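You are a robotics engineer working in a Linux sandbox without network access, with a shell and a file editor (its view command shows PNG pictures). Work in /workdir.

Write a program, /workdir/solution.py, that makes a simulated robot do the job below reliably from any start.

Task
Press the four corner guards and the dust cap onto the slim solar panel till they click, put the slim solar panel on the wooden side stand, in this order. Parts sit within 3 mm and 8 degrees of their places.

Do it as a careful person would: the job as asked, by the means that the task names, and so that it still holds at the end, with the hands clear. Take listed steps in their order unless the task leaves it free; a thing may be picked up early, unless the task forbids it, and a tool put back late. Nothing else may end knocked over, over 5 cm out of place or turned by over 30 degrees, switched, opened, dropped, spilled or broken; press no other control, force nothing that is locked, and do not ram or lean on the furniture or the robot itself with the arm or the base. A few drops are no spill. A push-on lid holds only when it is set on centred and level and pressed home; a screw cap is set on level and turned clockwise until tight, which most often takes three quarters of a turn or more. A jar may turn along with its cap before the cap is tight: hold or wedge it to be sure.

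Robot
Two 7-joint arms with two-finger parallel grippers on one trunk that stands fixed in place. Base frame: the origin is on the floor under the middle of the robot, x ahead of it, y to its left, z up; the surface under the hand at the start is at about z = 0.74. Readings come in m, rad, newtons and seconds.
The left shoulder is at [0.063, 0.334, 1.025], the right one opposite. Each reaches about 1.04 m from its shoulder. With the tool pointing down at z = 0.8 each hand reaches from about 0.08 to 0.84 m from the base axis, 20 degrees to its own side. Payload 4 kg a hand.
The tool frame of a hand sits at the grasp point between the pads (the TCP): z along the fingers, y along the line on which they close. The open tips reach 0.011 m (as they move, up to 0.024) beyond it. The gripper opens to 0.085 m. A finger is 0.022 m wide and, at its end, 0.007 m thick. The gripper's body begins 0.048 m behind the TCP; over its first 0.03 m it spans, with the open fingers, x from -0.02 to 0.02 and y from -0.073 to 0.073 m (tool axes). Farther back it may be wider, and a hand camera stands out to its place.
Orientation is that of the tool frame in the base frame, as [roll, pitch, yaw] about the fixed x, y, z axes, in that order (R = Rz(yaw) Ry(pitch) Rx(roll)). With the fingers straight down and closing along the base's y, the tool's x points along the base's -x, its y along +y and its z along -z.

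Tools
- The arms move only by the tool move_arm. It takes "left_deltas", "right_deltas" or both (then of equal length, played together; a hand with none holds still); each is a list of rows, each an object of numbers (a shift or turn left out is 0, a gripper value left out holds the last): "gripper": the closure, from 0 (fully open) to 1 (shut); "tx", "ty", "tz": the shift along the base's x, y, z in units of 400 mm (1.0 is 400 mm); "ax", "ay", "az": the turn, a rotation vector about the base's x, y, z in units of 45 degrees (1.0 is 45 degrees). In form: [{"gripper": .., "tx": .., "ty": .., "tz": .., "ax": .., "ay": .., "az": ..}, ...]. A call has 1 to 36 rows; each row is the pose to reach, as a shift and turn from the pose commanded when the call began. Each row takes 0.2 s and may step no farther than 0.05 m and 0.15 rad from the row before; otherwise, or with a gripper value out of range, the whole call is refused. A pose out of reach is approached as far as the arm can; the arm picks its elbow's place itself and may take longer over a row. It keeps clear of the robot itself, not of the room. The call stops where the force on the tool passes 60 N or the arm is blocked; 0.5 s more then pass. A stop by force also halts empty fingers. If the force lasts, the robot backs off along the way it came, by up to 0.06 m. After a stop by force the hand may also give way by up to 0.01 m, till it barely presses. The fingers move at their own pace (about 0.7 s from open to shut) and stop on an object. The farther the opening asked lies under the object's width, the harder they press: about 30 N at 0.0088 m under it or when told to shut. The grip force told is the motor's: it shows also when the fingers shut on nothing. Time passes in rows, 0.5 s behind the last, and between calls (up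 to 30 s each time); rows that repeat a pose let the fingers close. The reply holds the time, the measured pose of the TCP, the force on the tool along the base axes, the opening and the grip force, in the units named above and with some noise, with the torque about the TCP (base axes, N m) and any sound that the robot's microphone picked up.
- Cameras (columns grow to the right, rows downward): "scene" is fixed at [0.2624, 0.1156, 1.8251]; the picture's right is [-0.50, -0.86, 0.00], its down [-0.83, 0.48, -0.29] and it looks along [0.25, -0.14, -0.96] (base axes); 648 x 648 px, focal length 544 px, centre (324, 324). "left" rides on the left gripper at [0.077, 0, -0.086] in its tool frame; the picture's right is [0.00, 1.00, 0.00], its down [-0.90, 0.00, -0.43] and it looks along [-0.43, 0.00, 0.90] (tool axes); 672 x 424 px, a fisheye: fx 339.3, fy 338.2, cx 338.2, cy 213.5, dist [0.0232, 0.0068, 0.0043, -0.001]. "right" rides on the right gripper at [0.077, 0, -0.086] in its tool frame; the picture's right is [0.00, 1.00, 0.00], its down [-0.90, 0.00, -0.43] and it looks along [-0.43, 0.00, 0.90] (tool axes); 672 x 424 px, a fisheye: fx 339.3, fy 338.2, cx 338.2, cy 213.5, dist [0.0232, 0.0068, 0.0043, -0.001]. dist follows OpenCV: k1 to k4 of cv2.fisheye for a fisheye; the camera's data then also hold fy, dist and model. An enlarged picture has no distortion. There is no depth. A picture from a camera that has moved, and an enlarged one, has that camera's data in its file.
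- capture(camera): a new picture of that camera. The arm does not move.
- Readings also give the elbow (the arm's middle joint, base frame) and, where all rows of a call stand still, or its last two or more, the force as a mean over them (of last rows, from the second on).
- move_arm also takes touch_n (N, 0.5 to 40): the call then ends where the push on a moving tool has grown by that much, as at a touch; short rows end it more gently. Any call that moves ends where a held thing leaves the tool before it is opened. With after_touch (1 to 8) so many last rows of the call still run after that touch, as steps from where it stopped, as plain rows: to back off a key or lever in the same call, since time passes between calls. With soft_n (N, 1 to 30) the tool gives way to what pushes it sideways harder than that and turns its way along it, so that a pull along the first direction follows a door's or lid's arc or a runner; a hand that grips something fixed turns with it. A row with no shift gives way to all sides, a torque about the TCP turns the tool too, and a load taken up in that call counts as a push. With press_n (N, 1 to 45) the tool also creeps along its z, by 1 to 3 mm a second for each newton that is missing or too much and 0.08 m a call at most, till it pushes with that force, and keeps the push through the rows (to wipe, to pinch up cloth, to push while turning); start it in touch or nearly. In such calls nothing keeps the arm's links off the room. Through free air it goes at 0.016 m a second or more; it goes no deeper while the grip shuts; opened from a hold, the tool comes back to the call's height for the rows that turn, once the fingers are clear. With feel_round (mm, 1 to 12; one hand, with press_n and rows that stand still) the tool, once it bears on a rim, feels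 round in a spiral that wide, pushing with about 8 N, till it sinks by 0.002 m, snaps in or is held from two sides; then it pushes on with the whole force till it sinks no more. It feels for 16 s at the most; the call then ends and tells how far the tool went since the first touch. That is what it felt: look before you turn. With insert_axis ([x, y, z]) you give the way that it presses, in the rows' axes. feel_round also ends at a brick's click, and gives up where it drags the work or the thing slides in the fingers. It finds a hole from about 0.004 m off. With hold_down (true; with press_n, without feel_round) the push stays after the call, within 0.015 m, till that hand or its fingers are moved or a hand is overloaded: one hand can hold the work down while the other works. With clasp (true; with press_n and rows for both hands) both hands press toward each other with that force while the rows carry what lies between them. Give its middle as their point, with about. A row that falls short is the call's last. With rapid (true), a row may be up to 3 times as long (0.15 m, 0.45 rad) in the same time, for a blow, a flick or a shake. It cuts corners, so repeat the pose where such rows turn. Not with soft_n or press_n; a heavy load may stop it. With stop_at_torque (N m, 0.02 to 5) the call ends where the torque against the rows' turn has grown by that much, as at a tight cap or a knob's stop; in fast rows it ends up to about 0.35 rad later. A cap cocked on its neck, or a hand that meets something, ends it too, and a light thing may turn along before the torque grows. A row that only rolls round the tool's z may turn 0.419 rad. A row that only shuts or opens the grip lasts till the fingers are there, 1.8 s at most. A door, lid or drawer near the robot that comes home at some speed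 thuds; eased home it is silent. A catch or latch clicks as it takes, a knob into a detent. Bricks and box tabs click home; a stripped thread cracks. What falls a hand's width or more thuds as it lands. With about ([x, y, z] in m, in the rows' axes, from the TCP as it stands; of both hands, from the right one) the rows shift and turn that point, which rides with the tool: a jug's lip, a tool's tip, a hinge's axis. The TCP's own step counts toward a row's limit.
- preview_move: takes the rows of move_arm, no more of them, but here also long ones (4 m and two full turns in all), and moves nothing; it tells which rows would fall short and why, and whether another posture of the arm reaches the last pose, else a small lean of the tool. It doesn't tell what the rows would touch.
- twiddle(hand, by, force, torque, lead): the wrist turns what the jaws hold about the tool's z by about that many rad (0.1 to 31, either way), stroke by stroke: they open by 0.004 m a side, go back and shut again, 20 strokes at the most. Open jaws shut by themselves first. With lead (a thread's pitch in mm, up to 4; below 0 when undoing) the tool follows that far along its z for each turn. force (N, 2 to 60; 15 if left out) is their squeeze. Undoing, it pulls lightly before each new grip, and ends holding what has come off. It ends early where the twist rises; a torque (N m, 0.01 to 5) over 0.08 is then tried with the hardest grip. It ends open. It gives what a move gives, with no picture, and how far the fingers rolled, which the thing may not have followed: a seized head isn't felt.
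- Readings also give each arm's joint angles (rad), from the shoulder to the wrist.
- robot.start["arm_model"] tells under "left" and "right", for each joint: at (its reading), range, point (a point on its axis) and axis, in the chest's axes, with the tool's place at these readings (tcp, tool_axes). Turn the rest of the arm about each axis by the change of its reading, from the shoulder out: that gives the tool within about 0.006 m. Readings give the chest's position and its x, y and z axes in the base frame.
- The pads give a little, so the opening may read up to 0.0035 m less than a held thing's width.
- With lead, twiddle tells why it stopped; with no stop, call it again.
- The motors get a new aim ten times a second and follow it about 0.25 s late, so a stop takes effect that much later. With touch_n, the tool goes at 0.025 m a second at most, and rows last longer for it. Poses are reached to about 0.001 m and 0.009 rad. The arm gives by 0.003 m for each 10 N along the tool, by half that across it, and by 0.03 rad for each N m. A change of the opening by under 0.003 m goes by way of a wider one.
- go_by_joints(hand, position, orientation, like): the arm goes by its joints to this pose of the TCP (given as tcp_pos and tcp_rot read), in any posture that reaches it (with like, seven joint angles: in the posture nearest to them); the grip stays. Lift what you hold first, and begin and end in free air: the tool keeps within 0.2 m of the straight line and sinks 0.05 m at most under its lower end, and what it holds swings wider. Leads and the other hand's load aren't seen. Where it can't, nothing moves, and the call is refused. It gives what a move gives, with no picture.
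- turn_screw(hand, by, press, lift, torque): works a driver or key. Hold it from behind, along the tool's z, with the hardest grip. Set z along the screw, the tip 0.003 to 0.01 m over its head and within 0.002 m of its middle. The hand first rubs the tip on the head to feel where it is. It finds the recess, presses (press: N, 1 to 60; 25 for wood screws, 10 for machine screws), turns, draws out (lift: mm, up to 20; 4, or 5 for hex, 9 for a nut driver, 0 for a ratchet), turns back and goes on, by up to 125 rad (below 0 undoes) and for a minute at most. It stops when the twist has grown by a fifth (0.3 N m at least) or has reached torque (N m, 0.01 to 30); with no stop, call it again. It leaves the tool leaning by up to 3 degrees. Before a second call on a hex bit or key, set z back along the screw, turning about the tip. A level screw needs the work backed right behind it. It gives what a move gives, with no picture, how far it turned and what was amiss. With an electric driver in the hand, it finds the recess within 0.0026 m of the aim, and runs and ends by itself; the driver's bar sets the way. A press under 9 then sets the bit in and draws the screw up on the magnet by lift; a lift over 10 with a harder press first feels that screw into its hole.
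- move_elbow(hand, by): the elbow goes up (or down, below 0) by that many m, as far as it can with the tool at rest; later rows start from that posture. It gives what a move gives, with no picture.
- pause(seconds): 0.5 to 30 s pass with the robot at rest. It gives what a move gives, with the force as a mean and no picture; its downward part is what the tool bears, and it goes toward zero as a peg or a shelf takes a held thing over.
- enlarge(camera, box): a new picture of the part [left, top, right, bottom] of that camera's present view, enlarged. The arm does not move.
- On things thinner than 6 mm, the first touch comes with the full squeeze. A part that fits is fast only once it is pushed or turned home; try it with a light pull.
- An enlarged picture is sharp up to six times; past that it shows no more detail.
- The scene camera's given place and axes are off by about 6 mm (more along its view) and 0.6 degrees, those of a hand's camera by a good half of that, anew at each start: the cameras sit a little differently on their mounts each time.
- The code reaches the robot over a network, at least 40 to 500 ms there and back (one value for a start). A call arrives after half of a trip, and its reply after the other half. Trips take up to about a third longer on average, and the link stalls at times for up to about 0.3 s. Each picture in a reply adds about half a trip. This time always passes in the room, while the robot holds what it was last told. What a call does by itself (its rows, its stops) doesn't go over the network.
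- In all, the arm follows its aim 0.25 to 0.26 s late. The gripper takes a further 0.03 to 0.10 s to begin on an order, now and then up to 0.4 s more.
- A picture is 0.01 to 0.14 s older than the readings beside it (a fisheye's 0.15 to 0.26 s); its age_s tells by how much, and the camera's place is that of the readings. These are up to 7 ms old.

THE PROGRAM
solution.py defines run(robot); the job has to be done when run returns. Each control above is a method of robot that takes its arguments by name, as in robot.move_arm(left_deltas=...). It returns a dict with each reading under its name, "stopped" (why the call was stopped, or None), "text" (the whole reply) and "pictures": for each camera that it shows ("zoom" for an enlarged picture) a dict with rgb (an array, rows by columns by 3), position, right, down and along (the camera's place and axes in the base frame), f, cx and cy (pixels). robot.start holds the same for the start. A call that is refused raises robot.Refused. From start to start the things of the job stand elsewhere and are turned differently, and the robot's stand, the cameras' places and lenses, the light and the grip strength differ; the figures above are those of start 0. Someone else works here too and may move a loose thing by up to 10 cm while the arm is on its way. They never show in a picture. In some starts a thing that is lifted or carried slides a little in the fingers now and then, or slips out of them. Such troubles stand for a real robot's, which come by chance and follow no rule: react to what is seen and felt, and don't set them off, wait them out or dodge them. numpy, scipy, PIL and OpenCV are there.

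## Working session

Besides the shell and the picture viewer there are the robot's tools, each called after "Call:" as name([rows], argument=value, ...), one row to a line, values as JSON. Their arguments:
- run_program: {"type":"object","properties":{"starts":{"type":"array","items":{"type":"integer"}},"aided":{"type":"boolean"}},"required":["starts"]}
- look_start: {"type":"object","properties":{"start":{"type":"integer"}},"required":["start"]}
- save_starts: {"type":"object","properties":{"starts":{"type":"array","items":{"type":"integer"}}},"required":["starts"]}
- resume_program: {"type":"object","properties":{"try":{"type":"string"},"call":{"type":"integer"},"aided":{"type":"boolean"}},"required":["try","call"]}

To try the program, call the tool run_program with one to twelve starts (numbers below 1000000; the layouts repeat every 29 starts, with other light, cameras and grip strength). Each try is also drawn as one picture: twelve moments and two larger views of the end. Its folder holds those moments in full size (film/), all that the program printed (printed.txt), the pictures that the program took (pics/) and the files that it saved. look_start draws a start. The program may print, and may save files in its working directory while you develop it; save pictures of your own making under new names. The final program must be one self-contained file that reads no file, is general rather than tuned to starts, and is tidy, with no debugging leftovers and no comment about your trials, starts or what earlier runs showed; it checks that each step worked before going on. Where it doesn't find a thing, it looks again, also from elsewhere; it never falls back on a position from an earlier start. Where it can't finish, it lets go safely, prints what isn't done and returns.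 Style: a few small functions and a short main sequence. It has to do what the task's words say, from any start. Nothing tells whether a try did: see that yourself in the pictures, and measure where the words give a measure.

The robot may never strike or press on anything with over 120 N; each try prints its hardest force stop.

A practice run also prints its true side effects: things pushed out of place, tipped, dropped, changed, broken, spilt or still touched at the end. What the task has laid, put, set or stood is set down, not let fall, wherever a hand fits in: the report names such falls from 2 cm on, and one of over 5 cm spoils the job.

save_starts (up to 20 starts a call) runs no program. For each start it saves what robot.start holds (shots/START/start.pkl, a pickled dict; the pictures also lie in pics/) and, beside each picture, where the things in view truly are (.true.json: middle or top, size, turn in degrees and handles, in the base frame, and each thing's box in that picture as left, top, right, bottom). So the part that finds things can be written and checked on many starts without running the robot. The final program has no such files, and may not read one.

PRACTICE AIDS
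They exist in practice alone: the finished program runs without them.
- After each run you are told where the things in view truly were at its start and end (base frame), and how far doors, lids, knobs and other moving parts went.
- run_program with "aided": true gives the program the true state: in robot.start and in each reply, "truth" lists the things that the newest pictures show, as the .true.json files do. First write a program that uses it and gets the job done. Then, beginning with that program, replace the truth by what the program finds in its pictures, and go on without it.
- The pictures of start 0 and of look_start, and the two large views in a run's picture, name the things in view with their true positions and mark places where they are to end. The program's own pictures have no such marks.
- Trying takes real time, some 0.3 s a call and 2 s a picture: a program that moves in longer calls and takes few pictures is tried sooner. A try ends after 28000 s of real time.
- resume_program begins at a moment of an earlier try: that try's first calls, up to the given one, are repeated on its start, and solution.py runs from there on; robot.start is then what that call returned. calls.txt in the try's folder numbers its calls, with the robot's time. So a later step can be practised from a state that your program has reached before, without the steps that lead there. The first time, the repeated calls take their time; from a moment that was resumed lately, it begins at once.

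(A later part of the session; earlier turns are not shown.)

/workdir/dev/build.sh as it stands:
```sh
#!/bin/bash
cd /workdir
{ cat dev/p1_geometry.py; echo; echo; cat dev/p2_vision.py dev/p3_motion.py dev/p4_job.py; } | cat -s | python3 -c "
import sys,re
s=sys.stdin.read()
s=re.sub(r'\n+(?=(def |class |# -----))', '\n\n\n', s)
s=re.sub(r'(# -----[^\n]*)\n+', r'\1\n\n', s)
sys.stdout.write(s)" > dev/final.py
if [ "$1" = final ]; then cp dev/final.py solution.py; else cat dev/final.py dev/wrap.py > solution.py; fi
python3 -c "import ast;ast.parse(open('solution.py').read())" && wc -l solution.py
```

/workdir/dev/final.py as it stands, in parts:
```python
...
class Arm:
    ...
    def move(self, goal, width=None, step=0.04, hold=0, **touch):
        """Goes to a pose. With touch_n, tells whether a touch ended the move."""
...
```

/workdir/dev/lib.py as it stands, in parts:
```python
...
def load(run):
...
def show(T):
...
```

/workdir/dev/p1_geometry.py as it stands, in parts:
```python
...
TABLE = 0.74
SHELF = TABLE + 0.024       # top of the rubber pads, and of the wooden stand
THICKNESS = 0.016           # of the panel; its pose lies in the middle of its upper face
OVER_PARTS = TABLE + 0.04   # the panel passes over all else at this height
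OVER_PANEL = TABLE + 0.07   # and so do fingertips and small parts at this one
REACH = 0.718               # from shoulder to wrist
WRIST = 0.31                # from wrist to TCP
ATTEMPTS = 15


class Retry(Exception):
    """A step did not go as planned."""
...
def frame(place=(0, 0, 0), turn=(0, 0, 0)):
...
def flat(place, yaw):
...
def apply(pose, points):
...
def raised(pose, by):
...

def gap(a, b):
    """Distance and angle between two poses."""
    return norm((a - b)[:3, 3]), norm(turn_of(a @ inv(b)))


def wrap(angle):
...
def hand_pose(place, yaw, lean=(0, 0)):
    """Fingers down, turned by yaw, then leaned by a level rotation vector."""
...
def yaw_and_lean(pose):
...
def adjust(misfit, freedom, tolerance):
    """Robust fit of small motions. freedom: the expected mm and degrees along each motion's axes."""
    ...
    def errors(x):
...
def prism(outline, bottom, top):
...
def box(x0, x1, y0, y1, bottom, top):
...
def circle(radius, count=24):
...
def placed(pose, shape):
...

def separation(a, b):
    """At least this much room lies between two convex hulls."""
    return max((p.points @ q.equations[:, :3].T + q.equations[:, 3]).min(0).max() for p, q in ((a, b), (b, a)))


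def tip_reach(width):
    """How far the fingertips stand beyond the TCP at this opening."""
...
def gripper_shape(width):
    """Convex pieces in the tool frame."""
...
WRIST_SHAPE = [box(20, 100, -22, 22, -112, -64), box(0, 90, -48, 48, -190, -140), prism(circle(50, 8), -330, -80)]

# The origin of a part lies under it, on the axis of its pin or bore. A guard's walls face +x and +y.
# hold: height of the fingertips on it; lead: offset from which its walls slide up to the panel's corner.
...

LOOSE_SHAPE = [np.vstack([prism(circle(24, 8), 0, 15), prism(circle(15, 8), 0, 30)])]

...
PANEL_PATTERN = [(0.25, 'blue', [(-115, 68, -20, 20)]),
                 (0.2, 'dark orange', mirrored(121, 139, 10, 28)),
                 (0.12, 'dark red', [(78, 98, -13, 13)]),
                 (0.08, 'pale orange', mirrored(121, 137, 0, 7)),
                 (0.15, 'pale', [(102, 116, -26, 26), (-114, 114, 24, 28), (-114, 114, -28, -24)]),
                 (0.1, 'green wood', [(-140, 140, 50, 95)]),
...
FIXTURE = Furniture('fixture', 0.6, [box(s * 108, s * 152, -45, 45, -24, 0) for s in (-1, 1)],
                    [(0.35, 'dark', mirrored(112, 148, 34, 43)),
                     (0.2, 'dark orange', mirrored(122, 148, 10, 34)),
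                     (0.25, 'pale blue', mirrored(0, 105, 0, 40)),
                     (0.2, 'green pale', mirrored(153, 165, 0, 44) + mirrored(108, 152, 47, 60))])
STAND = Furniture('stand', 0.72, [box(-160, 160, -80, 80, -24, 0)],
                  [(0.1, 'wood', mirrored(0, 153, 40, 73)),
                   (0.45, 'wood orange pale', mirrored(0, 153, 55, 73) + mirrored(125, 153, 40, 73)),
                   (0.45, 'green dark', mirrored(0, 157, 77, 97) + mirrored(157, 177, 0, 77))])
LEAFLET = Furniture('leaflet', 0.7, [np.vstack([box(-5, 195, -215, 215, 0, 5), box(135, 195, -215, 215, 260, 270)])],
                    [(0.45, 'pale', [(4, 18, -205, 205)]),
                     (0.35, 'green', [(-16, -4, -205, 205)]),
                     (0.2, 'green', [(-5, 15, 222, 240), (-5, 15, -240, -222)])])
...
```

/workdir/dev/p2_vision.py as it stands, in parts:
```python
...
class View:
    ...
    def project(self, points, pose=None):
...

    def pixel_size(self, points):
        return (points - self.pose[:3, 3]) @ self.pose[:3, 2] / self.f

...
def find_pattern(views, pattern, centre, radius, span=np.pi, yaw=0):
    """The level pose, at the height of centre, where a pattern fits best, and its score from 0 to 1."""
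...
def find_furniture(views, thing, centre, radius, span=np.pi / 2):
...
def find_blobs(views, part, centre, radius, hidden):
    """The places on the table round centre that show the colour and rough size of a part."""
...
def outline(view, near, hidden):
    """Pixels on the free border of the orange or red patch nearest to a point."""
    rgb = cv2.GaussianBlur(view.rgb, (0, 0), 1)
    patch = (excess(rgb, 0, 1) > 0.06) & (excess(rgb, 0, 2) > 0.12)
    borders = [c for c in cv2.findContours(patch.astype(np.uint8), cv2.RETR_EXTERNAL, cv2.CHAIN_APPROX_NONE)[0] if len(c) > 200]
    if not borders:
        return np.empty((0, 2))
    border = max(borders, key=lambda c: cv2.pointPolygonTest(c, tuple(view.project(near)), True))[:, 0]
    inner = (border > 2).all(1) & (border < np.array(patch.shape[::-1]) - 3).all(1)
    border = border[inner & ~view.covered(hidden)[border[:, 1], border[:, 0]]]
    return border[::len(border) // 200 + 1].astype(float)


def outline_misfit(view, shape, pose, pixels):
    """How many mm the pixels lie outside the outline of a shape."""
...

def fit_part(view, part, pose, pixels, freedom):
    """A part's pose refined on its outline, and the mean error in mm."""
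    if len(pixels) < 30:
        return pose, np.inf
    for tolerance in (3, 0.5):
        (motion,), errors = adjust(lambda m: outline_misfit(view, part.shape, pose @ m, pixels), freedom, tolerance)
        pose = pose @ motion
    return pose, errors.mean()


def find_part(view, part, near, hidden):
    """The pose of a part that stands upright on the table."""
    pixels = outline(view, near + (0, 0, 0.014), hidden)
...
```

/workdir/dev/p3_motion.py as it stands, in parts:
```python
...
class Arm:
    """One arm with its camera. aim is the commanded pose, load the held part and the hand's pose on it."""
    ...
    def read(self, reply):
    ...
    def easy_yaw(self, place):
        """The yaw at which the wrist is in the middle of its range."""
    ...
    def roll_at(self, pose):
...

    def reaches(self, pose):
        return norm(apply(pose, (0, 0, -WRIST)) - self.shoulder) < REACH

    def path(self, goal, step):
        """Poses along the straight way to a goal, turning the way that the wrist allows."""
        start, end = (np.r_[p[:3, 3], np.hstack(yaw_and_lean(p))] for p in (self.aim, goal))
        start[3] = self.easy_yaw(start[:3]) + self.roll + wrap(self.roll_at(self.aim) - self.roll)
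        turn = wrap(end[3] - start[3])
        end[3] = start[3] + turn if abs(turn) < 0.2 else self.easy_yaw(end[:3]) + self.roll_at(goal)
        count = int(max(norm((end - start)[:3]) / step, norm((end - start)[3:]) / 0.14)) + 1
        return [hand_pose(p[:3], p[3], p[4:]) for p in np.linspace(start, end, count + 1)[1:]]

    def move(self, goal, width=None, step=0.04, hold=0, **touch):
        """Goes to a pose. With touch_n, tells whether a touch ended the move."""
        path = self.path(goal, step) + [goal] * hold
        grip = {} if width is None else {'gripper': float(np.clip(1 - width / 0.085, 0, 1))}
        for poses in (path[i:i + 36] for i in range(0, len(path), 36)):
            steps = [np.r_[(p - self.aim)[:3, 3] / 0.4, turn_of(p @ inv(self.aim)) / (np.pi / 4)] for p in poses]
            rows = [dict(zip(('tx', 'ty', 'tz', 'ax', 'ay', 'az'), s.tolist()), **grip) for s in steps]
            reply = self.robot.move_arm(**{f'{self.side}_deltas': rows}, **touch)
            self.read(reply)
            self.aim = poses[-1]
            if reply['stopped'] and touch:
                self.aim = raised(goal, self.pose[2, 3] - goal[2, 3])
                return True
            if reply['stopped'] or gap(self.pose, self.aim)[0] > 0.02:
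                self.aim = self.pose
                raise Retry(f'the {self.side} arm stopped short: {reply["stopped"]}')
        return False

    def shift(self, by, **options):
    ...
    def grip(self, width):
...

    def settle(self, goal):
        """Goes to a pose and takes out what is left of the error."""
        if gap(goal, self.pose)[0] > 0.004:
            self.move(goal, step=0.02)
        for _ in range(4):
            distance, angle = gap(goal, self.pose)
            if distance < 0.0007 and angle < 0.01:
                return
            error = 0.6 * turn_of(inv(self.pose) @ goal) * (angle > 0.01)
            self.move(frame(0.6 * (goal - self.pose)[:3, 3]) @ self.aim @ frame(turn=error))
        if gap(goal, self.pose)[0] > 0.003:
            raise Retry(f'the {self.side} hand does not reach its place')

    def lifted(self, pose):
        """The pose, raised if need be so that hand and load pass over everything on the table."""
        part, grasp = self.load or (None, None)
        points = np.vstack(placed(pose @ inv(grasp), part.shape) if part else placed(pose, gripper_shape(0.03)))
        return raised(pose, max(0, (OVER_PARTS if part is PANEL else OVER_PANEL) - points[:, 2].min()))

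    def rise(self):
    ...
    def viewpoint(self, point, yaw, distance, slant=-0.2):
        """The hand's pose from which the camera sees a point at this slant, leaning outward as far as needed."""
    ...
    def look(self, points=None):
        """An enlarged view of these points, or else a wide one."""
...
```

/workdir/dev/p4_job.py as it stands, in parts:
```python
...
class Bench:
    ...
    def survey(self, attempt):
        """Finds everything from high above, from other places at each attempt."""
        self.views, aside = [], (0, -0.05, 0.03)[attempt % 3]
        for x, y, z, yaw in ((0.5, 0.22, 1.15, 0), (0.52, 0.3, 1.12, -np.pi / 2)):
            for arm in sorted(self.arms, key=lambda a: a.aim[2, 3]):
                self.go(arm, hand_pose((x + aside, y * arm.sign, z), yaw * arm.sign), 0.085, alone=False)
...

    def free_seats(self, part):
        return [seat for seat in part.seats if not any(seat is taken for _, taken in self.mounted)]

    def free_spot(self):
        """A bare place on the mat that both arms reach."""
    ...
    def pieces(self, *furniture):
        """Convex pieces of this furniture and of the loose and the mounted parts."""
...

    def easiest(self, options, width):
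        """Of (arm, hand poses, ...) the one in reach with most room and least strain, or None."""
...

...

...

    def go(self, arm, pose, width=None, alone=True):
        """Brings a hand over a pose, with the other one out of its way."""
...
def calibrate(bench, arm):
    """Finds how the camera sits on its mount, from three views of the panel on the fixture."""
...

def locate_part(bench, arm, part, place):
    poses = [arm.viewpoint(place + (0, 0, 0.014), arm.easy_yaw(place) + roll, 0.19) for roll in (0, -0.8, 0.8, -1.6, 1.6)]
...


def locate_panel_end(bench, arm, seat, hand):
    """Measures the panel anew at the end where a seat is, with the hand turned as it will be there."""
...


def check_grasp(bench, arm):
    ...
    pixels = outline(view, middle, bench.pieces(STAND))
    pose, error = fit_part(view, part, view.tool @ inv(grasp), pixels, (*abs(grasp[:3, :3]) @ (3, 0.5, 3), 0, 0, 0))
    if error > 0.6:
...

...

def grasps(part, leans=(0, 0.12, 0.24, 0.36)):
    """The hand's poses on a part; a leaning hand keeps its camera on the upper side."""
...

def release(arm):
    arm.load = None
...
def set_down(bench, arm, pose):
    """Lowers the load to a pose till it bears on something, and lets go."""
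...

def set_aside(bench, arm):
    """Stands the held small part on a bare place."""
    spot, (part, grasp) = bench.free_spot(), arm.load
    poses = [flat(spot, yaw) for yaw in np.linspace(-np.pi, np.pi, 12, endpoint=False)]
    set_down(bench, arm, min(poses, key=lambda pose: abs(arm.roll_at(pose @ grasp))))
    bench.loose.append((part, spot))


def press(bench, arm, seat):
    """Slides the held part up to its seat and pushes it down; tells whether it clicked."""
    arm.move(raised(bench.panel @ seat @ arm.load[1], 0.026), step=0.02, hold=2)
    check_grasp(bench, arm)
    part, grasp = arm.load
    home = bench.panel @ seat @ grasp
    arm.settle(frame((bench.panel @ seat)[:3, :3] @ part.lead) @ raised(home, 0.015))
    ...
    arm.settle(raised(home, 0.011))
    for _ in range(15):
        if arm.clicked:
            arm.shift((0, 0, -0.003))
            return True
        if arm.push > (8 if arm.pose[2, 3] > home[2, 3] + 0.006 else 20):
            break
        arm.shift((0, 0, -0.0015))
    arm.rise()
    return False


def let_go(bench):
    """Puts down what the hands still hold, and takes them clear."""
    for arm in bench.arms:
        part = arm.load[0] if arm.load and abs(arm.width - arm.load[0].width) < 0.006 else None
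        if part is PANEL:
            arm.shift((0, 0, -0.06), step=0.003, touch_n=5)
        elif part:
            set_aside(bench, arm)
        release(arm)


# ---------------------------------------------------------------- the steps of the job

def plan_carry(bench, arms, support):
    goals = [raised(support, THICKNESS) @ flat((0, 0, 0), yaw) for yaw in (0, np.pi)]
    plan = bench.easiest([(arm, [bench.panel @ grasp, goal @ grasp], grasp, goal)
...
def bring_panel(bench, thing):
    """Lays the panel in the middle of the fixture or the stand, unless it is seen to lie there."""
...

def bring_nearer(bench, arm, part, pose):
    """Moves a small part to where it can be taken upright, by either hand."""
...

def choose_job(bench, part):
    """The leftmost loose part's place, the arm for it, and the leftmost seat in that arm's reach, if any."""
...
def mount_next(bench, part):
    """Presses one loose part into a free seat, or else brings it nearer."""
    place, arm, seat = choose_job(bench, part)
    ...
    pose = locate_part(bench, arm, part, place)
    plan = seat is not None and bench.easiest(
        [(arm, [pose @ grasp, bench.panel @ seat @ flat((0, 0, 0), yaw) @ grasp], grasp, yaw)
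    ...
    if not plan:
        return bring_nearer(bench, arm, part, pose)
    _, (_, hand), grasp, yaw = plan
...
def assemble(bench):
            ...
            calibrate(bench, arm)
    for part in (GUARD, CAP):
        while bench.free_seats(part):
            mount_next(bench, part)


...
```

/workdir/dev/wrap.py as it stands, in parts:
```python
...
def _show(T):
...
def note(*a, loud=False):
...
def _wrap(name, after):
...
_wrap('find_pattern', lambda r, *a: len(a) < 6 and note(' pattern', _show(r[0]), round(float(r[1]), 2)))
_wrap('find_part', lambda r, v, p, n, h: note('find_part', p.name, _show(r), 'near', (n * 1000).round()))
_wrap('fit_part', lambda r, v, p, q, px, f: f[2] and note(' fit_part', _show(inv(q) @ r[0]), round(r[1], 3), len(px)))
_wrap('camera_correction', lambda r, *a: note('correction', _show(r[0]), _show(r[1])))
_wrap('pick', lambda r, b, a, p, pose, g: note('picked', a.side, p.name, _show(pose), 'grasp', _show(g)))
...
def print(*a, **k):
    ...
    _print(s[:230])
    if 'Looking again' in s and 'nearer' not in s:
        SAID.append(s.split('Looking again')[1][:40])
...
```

```bash
cd /workdir && python3 - <<'EOF'
def sub(path, old, new):
    s=open(path).read()
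    assert s.count(old)==1, (path, old[:60], s.count(old))
    open(path,'w').write(s.replace(old,new))
def between(path, a, b, new):
    s=open(path).read(); i=s.index(a); j=s.index(b,i) if b else len(s)
    open(path,'w').write(s[:i]+new+s[j:])
G,V,M,J=['dev/'+f for f in ('p1_geometry.py','p2_vision.py','p3_motion.py','p4_job.py')]

sub(G,"ATTEMPTS = 15\n","LEANS = (-0.6, 1.0)         # how far a hand can lean at the table, with its camera down and up\nATTEMPTS = 15\n")
sub(G,'''def gap(a, b):''','''def tilt(pose):
    return np.arccos(np.clip(pose[2, 2], -1, 1))


def gap(a, b):''')
sub(G,'''def separation(a, b):''','''def bottom(pose, shape):
    return apply(pose, np.vstack(shape))[:, 2].min()


def separation(a, b):''')
between(G,"# The origin of a part","LOOSE_SHAPE",'''# The origin of a small part lies under it, on the axis of its pin or bore. A guard's walls face +x and +y.
# hold: height of the fingertips on it; rise: by how much more they must stay up when the hand lies level;
# lead: offset from which its walls slide up to the panel's corner.
Part = namedtuple('Part', 'name colour shape width hold rise turns lead seats')
GUARD = Part('corner guard', 'orange',
             [prism([(13.5, 13.5), (-15.9, 13.5), (-15.9, -4), (-4, -15.9), (13.5, -15.9)], 12, 14.1),
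              box(10.7, 13.5, -15.9, 13.5, 0, 12), box(-15.9, 13.5, 10.7, 13.5, 0, 12), prism(circle(3, 8), 2, 12),
              np.vstack([box(-7.7, 7.7, -7, 7, 14, 27.9), box(-7, 7, -7.7, 7.7, 14, 27.9),
                         box(-7, 7, -7, 7, 14, 28.6)])],
             0.016, 0.0158, 0.0115, 4, (0.0015, 0.0015, 0),
             [flat((0.13 * u, 0.019 * v, -0.0117), np.arctan2(v, u) - np.pi / 4)
              for u, v in product((-1, 1), repeat=2)])
CAP = Part('dust cap', 'red',
           [prism(circle(9.3), 0, 9), np.vstack([prism(circle(9.2), 0, 14.6), prism(circle(8), 0, 15.8)])],
           0.0186, 0.004, 0.004, 12, (0, 0, 0), [frame((0.088, 0, 0.0033))])
PANEL = Part('solar panel', 'blue', [box(-143, 143, -29, 29, -16, 0)], 0.058, -0.0135, 0.011, 2, None, [])

''')

sub(V,'''    def pixel_size(self, points):''','''    def ray(self, pixel):
        way = self.pose[:3, :3] @ (*(pixel - self.centre) / self.f, 1)
        return way / norm(way)

    def pixel_size(self, points):''')
between(V,"def fit_part(",None,'''def fit_part(sights, part, pose, freedom):
    """A part's pose refined on its outline in some views, and the mean error in mm."""
    for tolerance in (3, 0.5):
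        (motion,), errors = adjust(
            lambda m: np.concatenate([outline_misfit(view, part.shape, pose @ m, pixels) for view, pixels in sights]),
            freedom, tolerance)
        pose = pose @ motion
    return pose, errors.mean()


def middle_of(sights):
    """Where the rays through the middles of the outlines meet; for one ray, just over the table."""
    weights = [np.eye(3) - np.outer(*[view.ray(pixels.mean(0))] * 2) for view, pixels in sights] + [np.diag((0, 0, 0.001))]
    points = [view.pose[:3, 3] for view, _ in sights] + [(0, 0, TABLE + 0.014)]
    return np.linalg.solve(sum(weights), sum(weight @ point for weight, point in zip(weights, points)))


def find_upright(sights, part):
    """The best pose of a part that stands upright on the table, and its error."""
    place = (*middle_of(sights)[:2], TABLE)
    return min((fit_part(sights, part, flat(place, yaw), (20, 20, 0, 0, 0, 90 * (part is GUARD)))
                for yaw in (np.arange(8) * np.pi / 4 if part is GUARD else [0])), key=lambda fit: fit[1])


def find_tumbled(sights, part):
    """The best pose of a part that may lie any way up and at any height, and its error."""
    middle, centred = middle_of(sights), frame(-np.vstack(part.shape).max(0) * (0, 0, 0.5))
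    guesses = [frame(middle, turn) @ centred for turn in Rotation.random(2000, 0).as_rotvec()]
    guesses.sort(key=lambda pose: sum(outline_misfit(view, part.shape, pose, pixels[::4]).std() for view, pixels in sights))
    return min((fit_part(sights, part, pose, (20, 20, 20, 90, 90, 90)) for pose in guesses[:24]), key=lambda fit: fit[1])
''')
sub(V,'''    borders = [c for c in cv2.findContours(patch.astype(np.uint8), cv2.RETR_EXTERNAL, cv2.CHAIN_APPROX_NONE)[0] if len(c) > 200]
    if not borders:
        return np.empty((0, 2))
    border = max(borders, key=lambda c: cv2.pointPolygonTest(c, tuple(view.project(near)), True))[:, 0]
''','''    patch = cv2.morphologyEx(patch.astype(np.uint8), cv2.MORPH_CLOSE, cv2.getStructuringElement(cv2.MORPH_ELLIPSE, (13, 13)))
    borders = [c for c in cv2.findContours(patch, cv2.RETR_EXTERNAL, cv2.CHAIN_APPROX_NONE)[0] if len(c) > 150]
    if not borders:
        return np.empty((0, 2))
    border = max(borders, key=lambda c: cv2.pointPolygonTest(c, tuple(view.project(near)), True))[:, 0]
''')

between(M,"    def reaches(","    def path(",'''    def stretch(self, pose):
        return norm(apply(pose, (0, 0, -WRIST)) - self.shoulder)

    def reaches(self, pose):
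        return self.stretch(pose) < REACH

    def holds(self, part):
        return abs(self.width - part.width) < 0.007

''')
sub(M,"        path = self.path(goal, step) + [goal] * hold\n","        path, way = self.path(goal, step) + [goal] * hold, (goal - self.aim)[:3, 3]\n")
sub(M,"self.aim = raised(goal, self.pose[2, 3] - goal[2, 3])","self.aim = frame(way * (way @ (self.pose - goal)[:3, 3]) / (way @ way)) @ goal")
sub(M,'''    def settle(self, goal):''','''    def feel(self):
        """Feels round for the hole under the held part, and pushes it in."""
        self.read(self.robot.move_arm(**{f'{self.side}_deltas': [{'tz': 0}] * 3}, press_n=16, feel_round=3))
        self.aim = self.pose

    def settle(self, goal):''')
sub(M,'''        points = np.vstack(placed(pose @ inv(grasp), part.shape) if part else placed(pose, gripper_shape(0.03)))
        return raised(pose, max(0, (OVER_PARTS if part is PANEL else OVER_PANEL) - points[:, 2].min()))
''','''        low = bottom(pose @ inv(grasp), part.shape) if part else bottom(pose, gripper_shape(0.03))
        return raised(pose, max(0, (OVER_PARTS if part is PANEL else OVER_PANEL) - low))
''')

between(J,"        self.views, aside = []","    def free_seats",'''        self.views, aside = [], ((0, 0), (-0.05, -0.04), (0.03, 0.06))[attempt % 3]
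        for x, y, z, yaw, width in ((0.5, 0.22, 1.15, 0, 0.085), (0.52, 0.3, 1.12, -np.pi / 2, 0.005)):
            for arm in sorted(self.arms, key=lambda a: a.aim[2, 3]):
                self.go(arm, hand_pose((x + aside[0], (y + aside[1]) * arm.sign, z), yaw * arm.sign), width, alone=False)
            self.views += [arm.look() for arm in self.arms]
        for thing in (STAND, FIXTURE):
            self.poses[thing.name] = find_furniture(self.views, thing, (0.55, 0, SHELF), 0.55)
        x, y = self.poses['fixture'][:2, 3]
        self.poses['leaflet'] = find_furniture(self.views, LEAFLET, (x + 0.25, y, TABLE), 0.35, 0.6)
        self.panel, score = max((find_pattern(self.views, PANEL_PATTERN, (x, y, z + THICKNESS), 0.5)
                                 for z in (TABLE, SHELF)), key=lambda found: found[1])
        if score < 0.45:
            raise Retry('the panel is not in sight')
        self.loose = []
        hidden = self.pieces(LEAFLET, STAND)
        self.loose = [(part, place) for part in (GUARD, CAP) for place in find_blobs(self.views, part, (x, y), 0.55, hidden)
                      if all(norm(place[:2] - (self.panel @ seat)[:2, 3]) > 0.035 for _, seat in self.mounted)]

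''')
between(J,"    def easiest(","    def go(",'''    def easiest(self, options, width, drawback=lambda option: 0):
        """Of (arm, hand poses, ...) the one in reach with most room and least strain, or None."""
        obstacles = [ConvexHull(piece) for piece in self.pieces(LEAFLET, FIXTURE, STAND) + placed(self.panel, PANEL.shape)]
        scales = np.r_[0.012, np.full(len(obstacles) - 1, 0.003)]

        def cost(option):
            arm, poses = option[:2]
            total = drawback(option) + 0.1 * np.ptp([arm.roll_at(pose) for pose in poses])
            for pose in poses:
                hand = [ConvexHull(piece) for piece in placed(pose, gripper_shape(width) + WRIST_SHAPE)]
                room = np.array([min(separation(piece, other) for piece in hand) for other in obstacles])
                total += 10 * np.exp(-room / scales).sum() + 3 * norm(yaw_and_lean(pose)[1])
                total += (arm.roll_at(pose) / 2.4) ** 8 + (0.33 / arm.stretch(pose)) ** 6
            return total

        return min((o for o in options if all(o[0].reaches(raised(p, 0.04)) for p in o[1])), key=cost, default=None)

''')
between(J,"def locate_part(","def locate_panel_end(",'''def sight_part(bench, arm, place, slant, width):
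    """A close view of a small part, and its outline there."""
    middle = place + (0, 0, 0.014)
    poses = [arm.viewpoint(middle, arm.easy_yaw(place) + roll, 0.19, slant) for roll in (0, -0.8, 0.8, -1.6, 1.6)]
    choice = bench.easiest([(arm, [pose]) for pose in poses], width)
    bench.go(arm, choice[1][0] if choice else poses[0], width)
    view = arm.look(middle + box(-50, 50, -50, 50, 0, 0))
    return view, outline(view, middle, bench.pieces(STAND))


def locate_part(bench, arm, part, place):
    """The pose of a small part, from a second view as well if it is not upright; None if none is there."""
    sights = []
    for slant, width, find in ((-0.2, 0.04, find_upright), (-0.6, 0.085, find_tumbled)):
        sights.append(sight_part(bench, arm, place, slant, width))
        if len(sights[-1][1]) < 30:
            return None
        pose, error = find(sights, part)
        if error < 0.3:
            return pose


''')
between(J,"    pose, error = fit_part(view, part, view.tool","# -----",'''    if len(pixels) < 30:
        raise Retry(f'the {part.name} is not seen in the fingers')
    freedom = abs(grasp[:3, :3]) @ (2 if part is GUARD else 0.3, 0.3, 3)
    pose, error = fit_part([(view, pixels)], part, view.tool @ inv(grasp), (*freedom, 0, 0, 0))
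    if error > 0.7:
        raise Retry(f'the {part.name} does not sit well in the fingers')
    arm.load = part, inv(pose) @ view.tool


''')
between(J,"def grasps(","def release(",'''def grasp_on(part, yaw, lean, depth=0):
    """The hand's pose on a part, its fingertips depth beyond the axis. A positive lean raises the camera."""
    tips = (-np.copysign(depth, lean), 0, part.hold + part.rise * np.sin(min(abs(lean), np.pi / 2)))
    return flat((0, 0, 0), yaw) @ hand_pose(tips, 0) @ frame(turn=(0, lean, 0)) @ frame((0, 0, -tip_reach(part.width)))


def grasps(part, leans=(0, 0.12, 0.24, 0.36)):
    return [grasp_on(part, yaw, lean) for lean in leans for yaw in np.linspace(0, 2 * np.pi, part.turns, endpoint=False)]


def tipped_grasps(part, pose):
    """Grasps that close level and across the axis of a tipped part, as deep as the table allows."""
    uphill, floor = np.arctan2(pose[2, 1], pose[2, 0]), bottom(pose, part.shape) + 0.0015
    found = []
    for lean in np.arange(-2.2, 2.3, 0.2):
        options = (grasp_on(part, uphill + np.pi * (lean < 0), lean, depth) for depth in (0.006, 0.004, 0.002, 0))
        found += [g for g in options if bottom(pose @ g, gripper_shape(part.width) + WRIST_SHAPE) > floor][:1]
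    return found


def most_upright(grasp):
    """The turn that a part so held keeps when it is set down, as the hand can lean only so far."""
    lean = np.arctan2(grasp[2, 0], -grasp[2, 2])
    return frame(turn=grasp[:3, 1] * (np.clip(lean, *LEANS) - lean))


def opening(part):
    return part.width + (0.018 if part is PANEL else 0.012)


def pick(bench, arm, part, pose, grasp):
    way = (pose @ grasp)[:3, 2] * 0.022
    bench.go(arm, frame(-way) @ pose @ grasp, opening(part))
    arm.settle(frame(-way) @ pose @ grasp)
    if arm.shift(way, step=0.005, touch_n=5):
        raise Retry(f'the fingers met something on their way to the {part.name}')
    arm.grip(0)
    if not arm.holds(part):
        raise Retry(f'the fingers missed the {part.name}')
    arm.load = part, grasp @ frame((inv(pose @ grasp) @ arm.pose)[:3, 3] * (1, 0, 1))
    arm.rise()


''')
between(J,"def set_aside(","def press(",'''def set_aside(bench, arm):
    """Stands the held small part on a bare place."""
    spot, (part, grasp) = bench.free_spot(), arm.load
    stance = raised(most_upright(grasp), -bottom(most_upright(grasp), part.shape))
    poses = [flat(spot, yaw) @ stance for yaw in np.arange(12) * np.pi / 6]
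    plan = bench.easiest([(arm, [pose @ grasp], pose) for pose in poses], opening(part),
                         lambda option: 0.2 * abs(arm.roll_at(option[1][0])))
    if plan is None:
        raise Retry('no bare place is in reach')
    set_down(bench, arm, plan[2])
    bench.loose.append((part, spot))


''')
between(J,"    for _ in range(15):\n        if arm.clicked","# -----",'''    for _ in range(15):
        if arm.clicked:
            break
        if arm.push > (4.5 if arm.pose[2, 3] > home[2, 3] + 0.005 else 18):
            arm.feel()
            break
        arm.shift((0, 0, -0.0015))
    if arm.clicked:
        arm.shift((0, 0, -0.002))
        return True
    arm.rise()
    return False


def let_go(bench):
    """Puts down what the hands still hold, and takes them clear."""
    for arm in bench.arms:
        part = arm.load[0] if arm.load and arm.holds(arm.load[0]) else None
        if part is PANEL:
            arm.shift((0, 0, -0.06), step=0.003, touch_n=5)
        elif part:
            set_aside(bench, arm)
        release(arm)


''')
between(J,"def bring_nearer(","def choose_job(",'''def stand_anew(bench, part, pose):
    """Stands a small part that has tipped over, or is hard to reach, where either hand can take it."""
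    ways = grasps(part) if tilt(pose) < 0.1 else tipped_grasps(part, pose)
    plan = bench.easiest([(arm, [pose @ grasp], grasp) for arm, grasp in product(bench.arms, ways)], opening(part),
                         lambda option: 7 * tilt(most_upright(option[2])))
    if plan is None:
        raise Retry(f'the {part.name} is out of reach')
    pick(bench, plan[0], part, pose, plan[2])
    set_aside(bench, plan[0])


''')
sub(J,'''    plan = seat is not None and bench.easiest(''','''    if pose is None:
        return
    plan = seat is not None and tilt(pose) < 0.1 and bench.easiest(''')
sub(J,"return bring_nearer(bench, arm, part, pose)","return stand_anew(bench, part, pose)")
sub(J,"or else brings it nearer.","or else stands it where that can be done.")
sub(J,'''    for part in (GUARD, CAP):
        while bench.free_seats(part):
            mount_next(bench, part)
''','''    for _ in range(ATTEMPTS):
        mount_next(bench, GUARD if bench.free_seats(GUARD) else CAP)
        if not bench.free_seats(CAP):
            return
    raise Retry('the parts do not all go on')
''')
W='dev/wrap.py'
between(W,"_wrap('find_part'","_wrap('camera_correction'","""for n in ('find_upright', 'find_tumbled'): _wrap(n, lambda r, s, p, n=n: note(n, p.name, _show(r[0]), round(r[1], 3), 'tilt', round(np.degrees(tilt(r[0]))), 'low', round(1000 * bottom(r[0], p.shape), 1)))
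_wrap('fit_part', lambda r, s, p, q, f: f[2] == 3 and note(' fit_part', ((inv(s[0][0].tool) @ (r[0] - q))[:3, 3] * 1000).round(1), round(r[1], 3), len(s[0][1])))
_wrap('set_aside', lambda r, b, a: note('set_aside', a.side, _show(a.pose)))
_feel = Arm.feel
def feel(self): _feel(self); note('feel', self.clicked, loud=True)
Arm.feel = feel
""")
sub(W,"if 'Looking again' in s and 'nearer' not in s:","if 'Looking again' in s and 'held thing' not in s:")
sub(W,"[], 2","[], 3")
EOF
dev/build.sh; cat > dev/t16.py <<'EOF'
exec(open('dev/lib.py').read())
for r,idx in (('014_start48',(27,34)),('014_start42',(30,37))):
    L=load(r); sights=[]
    for i in idx:
        v=view(L[i]); near=v.pose[:3,3]+v.ray(np.array(v.rgb.shape[1::-1])/2)*(0.754-v.pose[2,3])/v.ray(np.array(v.rgb.shape[1::-1])/2)[2]
        sights.append((v,outline(v,near,[])))
    t=time.time(); p,e=find_upright(sights[:1],GUARD); print('upright',e,time.time()-t)
    t=time.time(); p,e=find_tumbled(sights[:1],GUARD); print(show(p),e,np.degrees(tilt(p)),p[2,:3].round(2),bottom(p,GUARD.shape),time.time()-t)
    p=raised(p,TABLE-bottom(p,GUARD.shape))
    for g in tipped_grasps(GUARD,p): print('  ',show(g),'lean',np.degrees(norm(yaw_and_lean(p@g)[1])).round(),'rest',np.degrees(tilt(most_upright(g))).round(),np.degrees(norm(yaw_and_lean(most_upright(g)@g)[1])).round())
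EOF
python3 dev/t16.py
```

```text
1056 solution.py
upright 2.218064387008213 0.3525660037994385
[768.3 223.3 743.2][ 36.8 -30.8 -39.8] 0.13013028376320593 46.51854281305438 [0.51 0.51 0.69] 0.7405189212617477 2.0503947734832764
   [12.8 12.8 26.6][  -0.    88.3 -134.9] lean 45.0 rest 57.0 34.0
   [12.5 12.6 31.2][180.   80.2  45.1] lean 34.0 rest 46.0 34.0
   [11.6 11.6 35.2][180.   68.8  45.1] lean 22.0 rest 34.0 34.0
   [10.1 10.1 38.5][-180.    57.3   45.1] lean 11.0 rest 23.0 34.0
   [ 8.   8.  40.8][180.   45.8  45.1] lean 1.0 rest 11.0 34.0
   [ 5.4  5.4 42.2][180.   34.4  45.1] lean 12.0 rest 0.0 34.0
   [ 2.4  2.4 42.5][180.   22.9  45.1] lean 24.0 rest 0.0 23.0
   [-0.9 -0.9 41.7][180.   11.5  45.1] lean 35.0 rest 0.0 11.0
   [ 0.   0.  39.9][ 180.    -0.  -134.9] lean 47.0 rest 0.0 0.0
   [-0.9 -0.9 41.7][ 180.   -11.5 -134.9] lean 35.0 rest 0.0 11.0
   [ 2.4  2.4 42.5][ 180.   -22.9 -134.9] lean 24.0 rest 0.0 23.0
   [ 5.4  5.4 42.2][-180.   -34.4 -134.9] lean 12.0 rest 0.0 34.0
   [ 8.   8.  40.8][ 180.   -45.8 -134.9] lean 1.0 rest 0.0 46.0
   [10.1 10.1 38.5][ 180.   -57.3 -134.9] lean 11.0 rest 0.0 57.0
   [11.6 11.6 35.2][-180.   -68.8 -134.9] lean 22.0 rest 11.0 57.0
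   [12.5 12.6 31.2][-180.   -80.2 -134.9] lean 34.0 rest 23.0 57.0
   [12.8 12.8 26.6][  0.  -88.3  45.1] lean 45.0 rest 34.0 57.0
   [12.3 12.4 21.8][ -0.  -76.9  45.1] lean 57.0 rest 46.0 57.0
   [11.2 11.3 17.3][  0.  -65.4  45.1] lean 68.0 rest 57.0 57.0
upright 1.528081177803714 0.31325197219848633
[716.6 263.3 757.1][179.1  66.8 113.4] 0.07609797039309649 113.17060126613828 [-0.92  0.01 -0.39] 0.7390198593570279 2.021949529647827
   [-17.5   0.1  13.1][-0.  53.9 -0.4] lean 13.0 rest 92.0 34.0
   [-15.9   0.1  17.3][ 0.  65.4 -0.4] lean 1.0 rest 80.0 34.0
   [-19.5   0.1  21.8][ 0.  76.9 -0.4] lean 10.0 rest 69.0 34.0
   [-24.1   0.2  26.6][ 0.  88.3 -0.4] lean 21.0 rest 57.0 34.0
   [-24.1   0.2  26.6][  0.  -88.3 179.6] lean 21.0 rest 34.0 57.0
   [-19.5   0.1  21.8][  0.  -76.9 179.6] lean 10.0 rest 46.0 57.0
   [-15.9   0.1  17.3][  0.  -65.4 179.6] lean 1.0 rest 57.0 57.0
   [-17.5   0.1  13.1][  0.  -53.9 179.6] lean 13.0 rest 69.0 57.0
```

```bash
cd /workdir && sed -i 's/for depth in (0.006, 0.004, 0.002, 0))/for depth in np.arange(6, -3, -2) * MM)/; s/tips = (-np.copysign(depth, lean), 0,/tips = (-depth * np.sign(lean), 0,/' dev/p4_job.py && cat > dev/drop.py <<'EOF'


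# ======== practice harness: lets parts fall on purpose
RNG = np.random.default_rng(int(time.time()) % 1000)
def assemble(bench):
    if not bench.arms[0].calibrated:
        bring_panel(bench, FIXTURE)
        for arm in bench.arms: calibrate(bench, arm)
    for part in TODO:
        place = max((p for k, p in bench.loose if k is part), key=lambda p: p[1] if part is CAP else -norm(p[:2] - (0.5, 0.1)))
        entry = next(e for e in bench.loose if e[1] is place)
        for step in range(4):
            bench.loose = [e for e in bench.loose if e is not entry]
            arm = min(bench.arms, key=lambda a: norm(a.shoulder - entry[1]))
            pose = locate_part(bench, arm, part, entry[1])
            note('STEP', step, part.name, pose is not None and (round(np.degrees(tilt(pose))), (pose[:3, 3] * 1000).round()), loud=True)
            if pose is None: raise Retry('nothing there')
            if tilt(pose) < 0.1: break
            stand_anew(bench, part, pose); entry = bench.loose[-1]
        else: break
        grasp = bench.easiest([(arm, [pose @ g], g) for g in grasps(part)], opening(part))[2]
        pick(bench, arm, part, pose, grasp)
        spot = bench.free_spot(); lean = RNG.normal(size=2); lean *= RNG.uniform(0.3, 0.7) / norm(lean)
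        bench.go(arm, hand_pose(spot + (0, 0, 0.1), arm.easy_yaw(spot) + RNG.uniform(-2, 2), lean))
        arm.load = None; arm.grip(0.05); arm.move(arm.aim, hold=5)
        bench.go(arm, hand_pose(spot + (0, 0, 0.3), arm.easy_yaw(spot)), 0.085)
        found = find_blobs([arm.look()], part, spot[:2], 0.2, bench.pieces(STAND, LEAFLET)[:2])
        found = [p for p in found if all(norm(p - q) > 0.025 for _, q in bench.loose)]
        bench.loose.append((part, found[0]))
    raise KeyboardInterrupt
EOF
dev/build.sh && cat dev/drop.py >> solution.py && echo "TODO = [GUARD]*4 + [CAP]*4" >> solution.py
```

```text
1056 solution.py
```

Call:
run_program(starts=[39,47])

```text
start 39: the program ran to its end; ended at 132 s after 62 calls; force stops 0; side effects: pg guard2 is still touched; picture: runs/017_start39/film.png
truly, at the start (base frame, m): corner guard middle [0.729, 0.298, 0.754], turned 118.0 degrees; corner guard middle [0.456, 0.245, 0.754], turned 136.0 degrees; corner guard middle [0.488, 0.11, 0.754], turned -75.0 degrees; corner guard middle [0.428, -0.157, 0.754], turned -18.0 degrees; dust cap middle [0.463, -0.095, 0.748], turned 102.0 degrees; slim solar panel middle [0.608, 0.048, 0.777], turned -90.0 degrees; wooden side stand top [0.568, -0.297, 0.764], turned -90.0 degrees; spring plunger middle [0.518, -0.547, 0.773], turned -90.0 degrees; spring plunger middle [0.468, -0.547, 0.773], turned -90.0 degrees; spring plunger middle [0.568, -0.547, 0.773], turned -90.0 degrees; spring plunger middle [0.618, -0.547, 0.773], turned -90.0 degrees; plunger holder middle [0.568, -0.547, 0.748], turned -90.0 degrees; leaflet middle [0.834, 0.034, 0.873], turned -106.0 degrees
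truly, at the end (base frame, m): corner guard middle [0.729, 0.298, 0.754], turned 118.0 degrees; corner guard middle [0.456, 0.245, 0.754], turned 136.0 degrees; corner guard middle [0.386, 0.005, 0.825], turned 85.0 degrees; corner guard middle [0.428, -0.157, 0.754], turned -18.0 degrees; dust cap middle [0.463, -0.095, 0.748], turned 102.0 degrees; slim solar panel middle [0.608, 0.048, 0.777], turned -90.0 degrees; wooden side stand top [0.568, -0.297, 0.764], turned -90.0 degrees; spring plunger middle [0.468, -0.547, 0.773], turned -90.0 degrees; spring plunger middle [0.518, -0.547, 0.773], turned -90.0 degrees; spring plunger middle [0.568, -0.547, 0.773], turned -90.0 degrees; plunger holder middle [0.568, -0.547, 0.748], turned -90.0 degrees; spring plunger middle [0.618, -0.547, 0.773], turned -90.0 degrees; spring plunger middle [0.668, -0.547, 0.773], turned -90.0 degrees; union nut middle [0.453, -0.696, 0.747], turned 90.0 degrees; leaflet middle [0.834, 0.034, 0.873], turned -106.0 degrees
90s #32 STEP 0 corner guard (0, array([490., 109., 740.]))
115s #50 STEP 0 corner guard (113, array([389.,  16., 758.]))
131s #60 pic15 Looking again: row 1 steps farther than a row can; nothing moved.
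131s #61 pic15 Looking again: row 1 steps farther than a row can; nothing moved.
131s #62 pic15 Looking again: row 1 steps farther than a row can; nothing moved.
aborted

start 47: the program ran to its end; ended at 206 s after 67 calls; force stops 0; side effects: none; picture: runs/017_start47/film.png
truly, at the start (base frame, m): corner guard middle [0.531, 0.261, 0.754], turned -92.0 degrees; corner guard middle [0.532, 0.119, 0.754], turned -151.0 degrees; corner guard middle [0.776, 0.209, 0.754], turned 29.0 degrees; corner guard middle [0.563, -0.171, 0.754], turned 164.0 degrees; dust cap middle [0.467, -0.003, 0.748], turned 10.0 degrees; slim solar panel middle [0.652, -0.011, 0.757], turned -170.0 degrees; wooden side stand top [0.618, -0.397, 0.764], turned -90.0 degrees
truly, at the end (base frame, m): corner guard middle [0.531, 0.261, 0.754], turned -92.0 degrees; corner guard middle [0.532, 0.119, 0.754], turned -151.0 degrees; corner guard middle [0.776, 0.209, 0.754], turned 29.0 degrees; corner guard middle [0.563, -0.171, 0.754], turned 164.0 degrees; dust cap middle [0.467, -0.003, 0.748], turned 10.0 degrees; slim solar panel middle [0.652, -0.011, 0.757], turned -170.0 degrees; wooden side stand top [0.618, -0.397, 0.764], turned -90.0 degrees; leaflet middle [0.946, -0.142, 0.873], turned -96.0 degrees
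59s #21 pic5 Looking again: the fingers missed the solar panel.
133s #44 pic11 Looking again: the fingers missed the solar panel.
206s #67 pic17 Looking again: the fingers missed the solar panel.
aborted
```

```bash
cd /workdir && sed -n '1,200p' runs/017_start47/trace.txt | grep -E '^[0-9]+s #(1[0-9]|2[0-2]|9) ' | cut -c1-150; tail -14 runs/017_start39/trace.txt | cut -c1-170; python3 dev/logm.py runs/017_start47/log.pkl v/a.png 3 500 2 3 5
```

```text
24s #9   look 2 f 324
24s #10   look 3 f 324
24s #10  pattern [ 620. -400.  764.][  0.   0. -90.] 0.96
24s #10  pattern [653. -52. 764.][  0.    0.  -87.7] 0.95
24s #10  pattern [ 856. -133.  740.][ 0.   0.  -4.6] 1.0
24s #10  pattern [650.  -7. 756.][   0.     0.  -169.7] 0.62
24s #10  pattern [640.  -4. 780.][   0.     0.  -163.4] 0.59
24s #10 survey [('cor', [527.0, 118.0]), ('cor', [530.0, 263.0]), ('cor', [561.0, -173.0]), ('cor', [772.0, 216.0]), ('dus', [463.0, -1.0])]
36s #11    mv l 7 [ 419.8  450.1 1079.8] [-180.     0.1  104.1] F [-0.9, -0.4, -1.4] w 0.0054 0.0 q [0.1, 0.2, 0.5, 1.6, -0.1, 1.4, -1.4]  
40s #12    mv r 14 [629.5 -52.5 942.7] [179.9   0.    2.2] F [-0.6, -0.2, -0.1] w 0.0854 0.0 q [0.4, 0.9, -0.3, 0.8, 0.2, 1.4, -0.5]  
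40s #13   look 4 f 313
40s #13  pattern [660. -50. 764.][  0.    0.  -88.9] 0.98
45s #14    mv r 15 [653.4 -29.3 934.4] [179.8   0.1 100.2] F [-0.1, 0.5, 0.5] w 0.0854 0.0 q [0.3, 1.0, -0.5, 0.6, 0.4, 1.6, 1.1]  
45s #15   look 5 f 490
45s #15  fit_panel [649.5  -9.8 759.8][   0.2   -3.4 -169.7] 0.59
45s #15  fit_panel [650.9  -8.3 769.1][   0.2   -0.4 -169.4] 0.98
45s #15  fit_panel [654.3  -8.4 764.9][-4.1  1.2 10.4] 0.31
45s #15  fit_panel [651.8  -7.1 774.2][  -2.9    1.2 -169.1] 0.42
45s #15  fit_panel [655.3  -6.  776.3][ 4.3  1.3 10.4] 0.32
45s #15 find_panel [650.9  -8.3 769.1][   0.2   -0.4 -169.4]
52s #16    mv r 14 [635.6 -11.7 835.7] [179.9 -20.6  10.5] F [0.0, -0.2, -0.1] w 0.0765 0.1 q [0.5, 0.8, -0.1, 1.4, 0.4, 0.6, -0.6]  
53s #17    mv r 2 [636.2 -12.3 808.4] [179.9 -20.7  10.5] F [-0.1, -0.5, -0.6] w 0.0765 0.1 q   
54s #18    mv r 1 [636.  -11.  807.3] [179.9 -20.6  10.5] F [-0.2, -0.2, 0.7] w 0.0765 0.1 q   
55s #19    mv r 1 [637.2 -11.1 808.5] [179.9 -20.6  10.5] F [0.1, 0.6, 1.0] w 0.0765 0.0 q   
57s #20    mv r 5 [645.5  -8.6 788.3] [179.9 -20.6  10.5] F [0.1, -0.2, -0.2] w 0.0765 0.0 q   
59s #21    mv r 2 [645.2  -8.6 788.8] [179.9 -20.6  10.5] F [-0.1, 0.0, 0.8] w 0.0 35.5 q   
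61s #22    mv l 2 [ 419.5  450.1 1079.9] [-180.     0.1  104.1] F [-0.1, -0.8, -0.4] w 0.0155 0.0 q   
115s #50 STEP 0 corner guard (113, array([389.,  16., 758.]))
121s #51    mv l 11 [380.9 -40.9 835.7] [-180.    43.8  -96.5] F [-0.4, -0.3, -0.1] w 0.0277 0.0 q [0.9, 1.2, -0.6, 0.9, 0.8, 1.9, 0.3]  
123s #52    mv l 3 [381.9 -42.6 782.9] [-179.9   43.8  -96.5] F [0.4, 1.1, -0.3] w 0.0277 0.0 q   
124s #53    mv l 1 [382.8 -39.6 783.1] [-179.9   43.8  -96.4] F [0.2, -0.4, 0.2] w 0.0277 0.1 q   
124s #54    mv l 1 [381.1 -41.1 783.3] [-179.9   43.8  -96.5] F [-0.8, 1.3, -0.2] w 0.0277 0.0 q   
125s #55    mv l 1 [382.  -40.5 782. ] [-180.    43.8  -96.4] F [-0.4, 0.2, -0.3] w 0.0277 0.1 q   
126s #56    mv l 1 [382.4 -40.  781.9] [-180.    43.8  -96.5] F [-0.8, 0.0, -0.9] w 0.0277 0.0 q   
128s #57    mv l 5 [383.7 -25.6 766.9] [-179.9   43.8  -96.4] F [-0.5, -0.9, 0.6] w 0.0277 0.0 q   
129s #58    mv l 2 [383.6 -25.5 766.7] [-180.    43.8  -96.4] F [-0.3, 0.3, 0.2] w 0.0157 28.1 q   
131s #59    mv l 5 [384.4 -23.2 837.8] [-180.    43.8  -96.5] F [0.3, -0.8, 0.3] w 0.0157 28.3 q   
131s #59 picked left corner guard [388.9  16.2 758. ][178.6  67.2  81.8] grasp [-24.4   0.2  35.2][180.  -68.8  -0.6]
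*** 131s #60 pic15 Looking again: row 1 steps farther than a row can; nothing moved.
*** 131s #61 pic15 Looking again: row 1 steps farther than a row can; nothing moved.
*** 131s #62 pic15 Looking again: row 1 steps farther than a row can; nothing moved.
```

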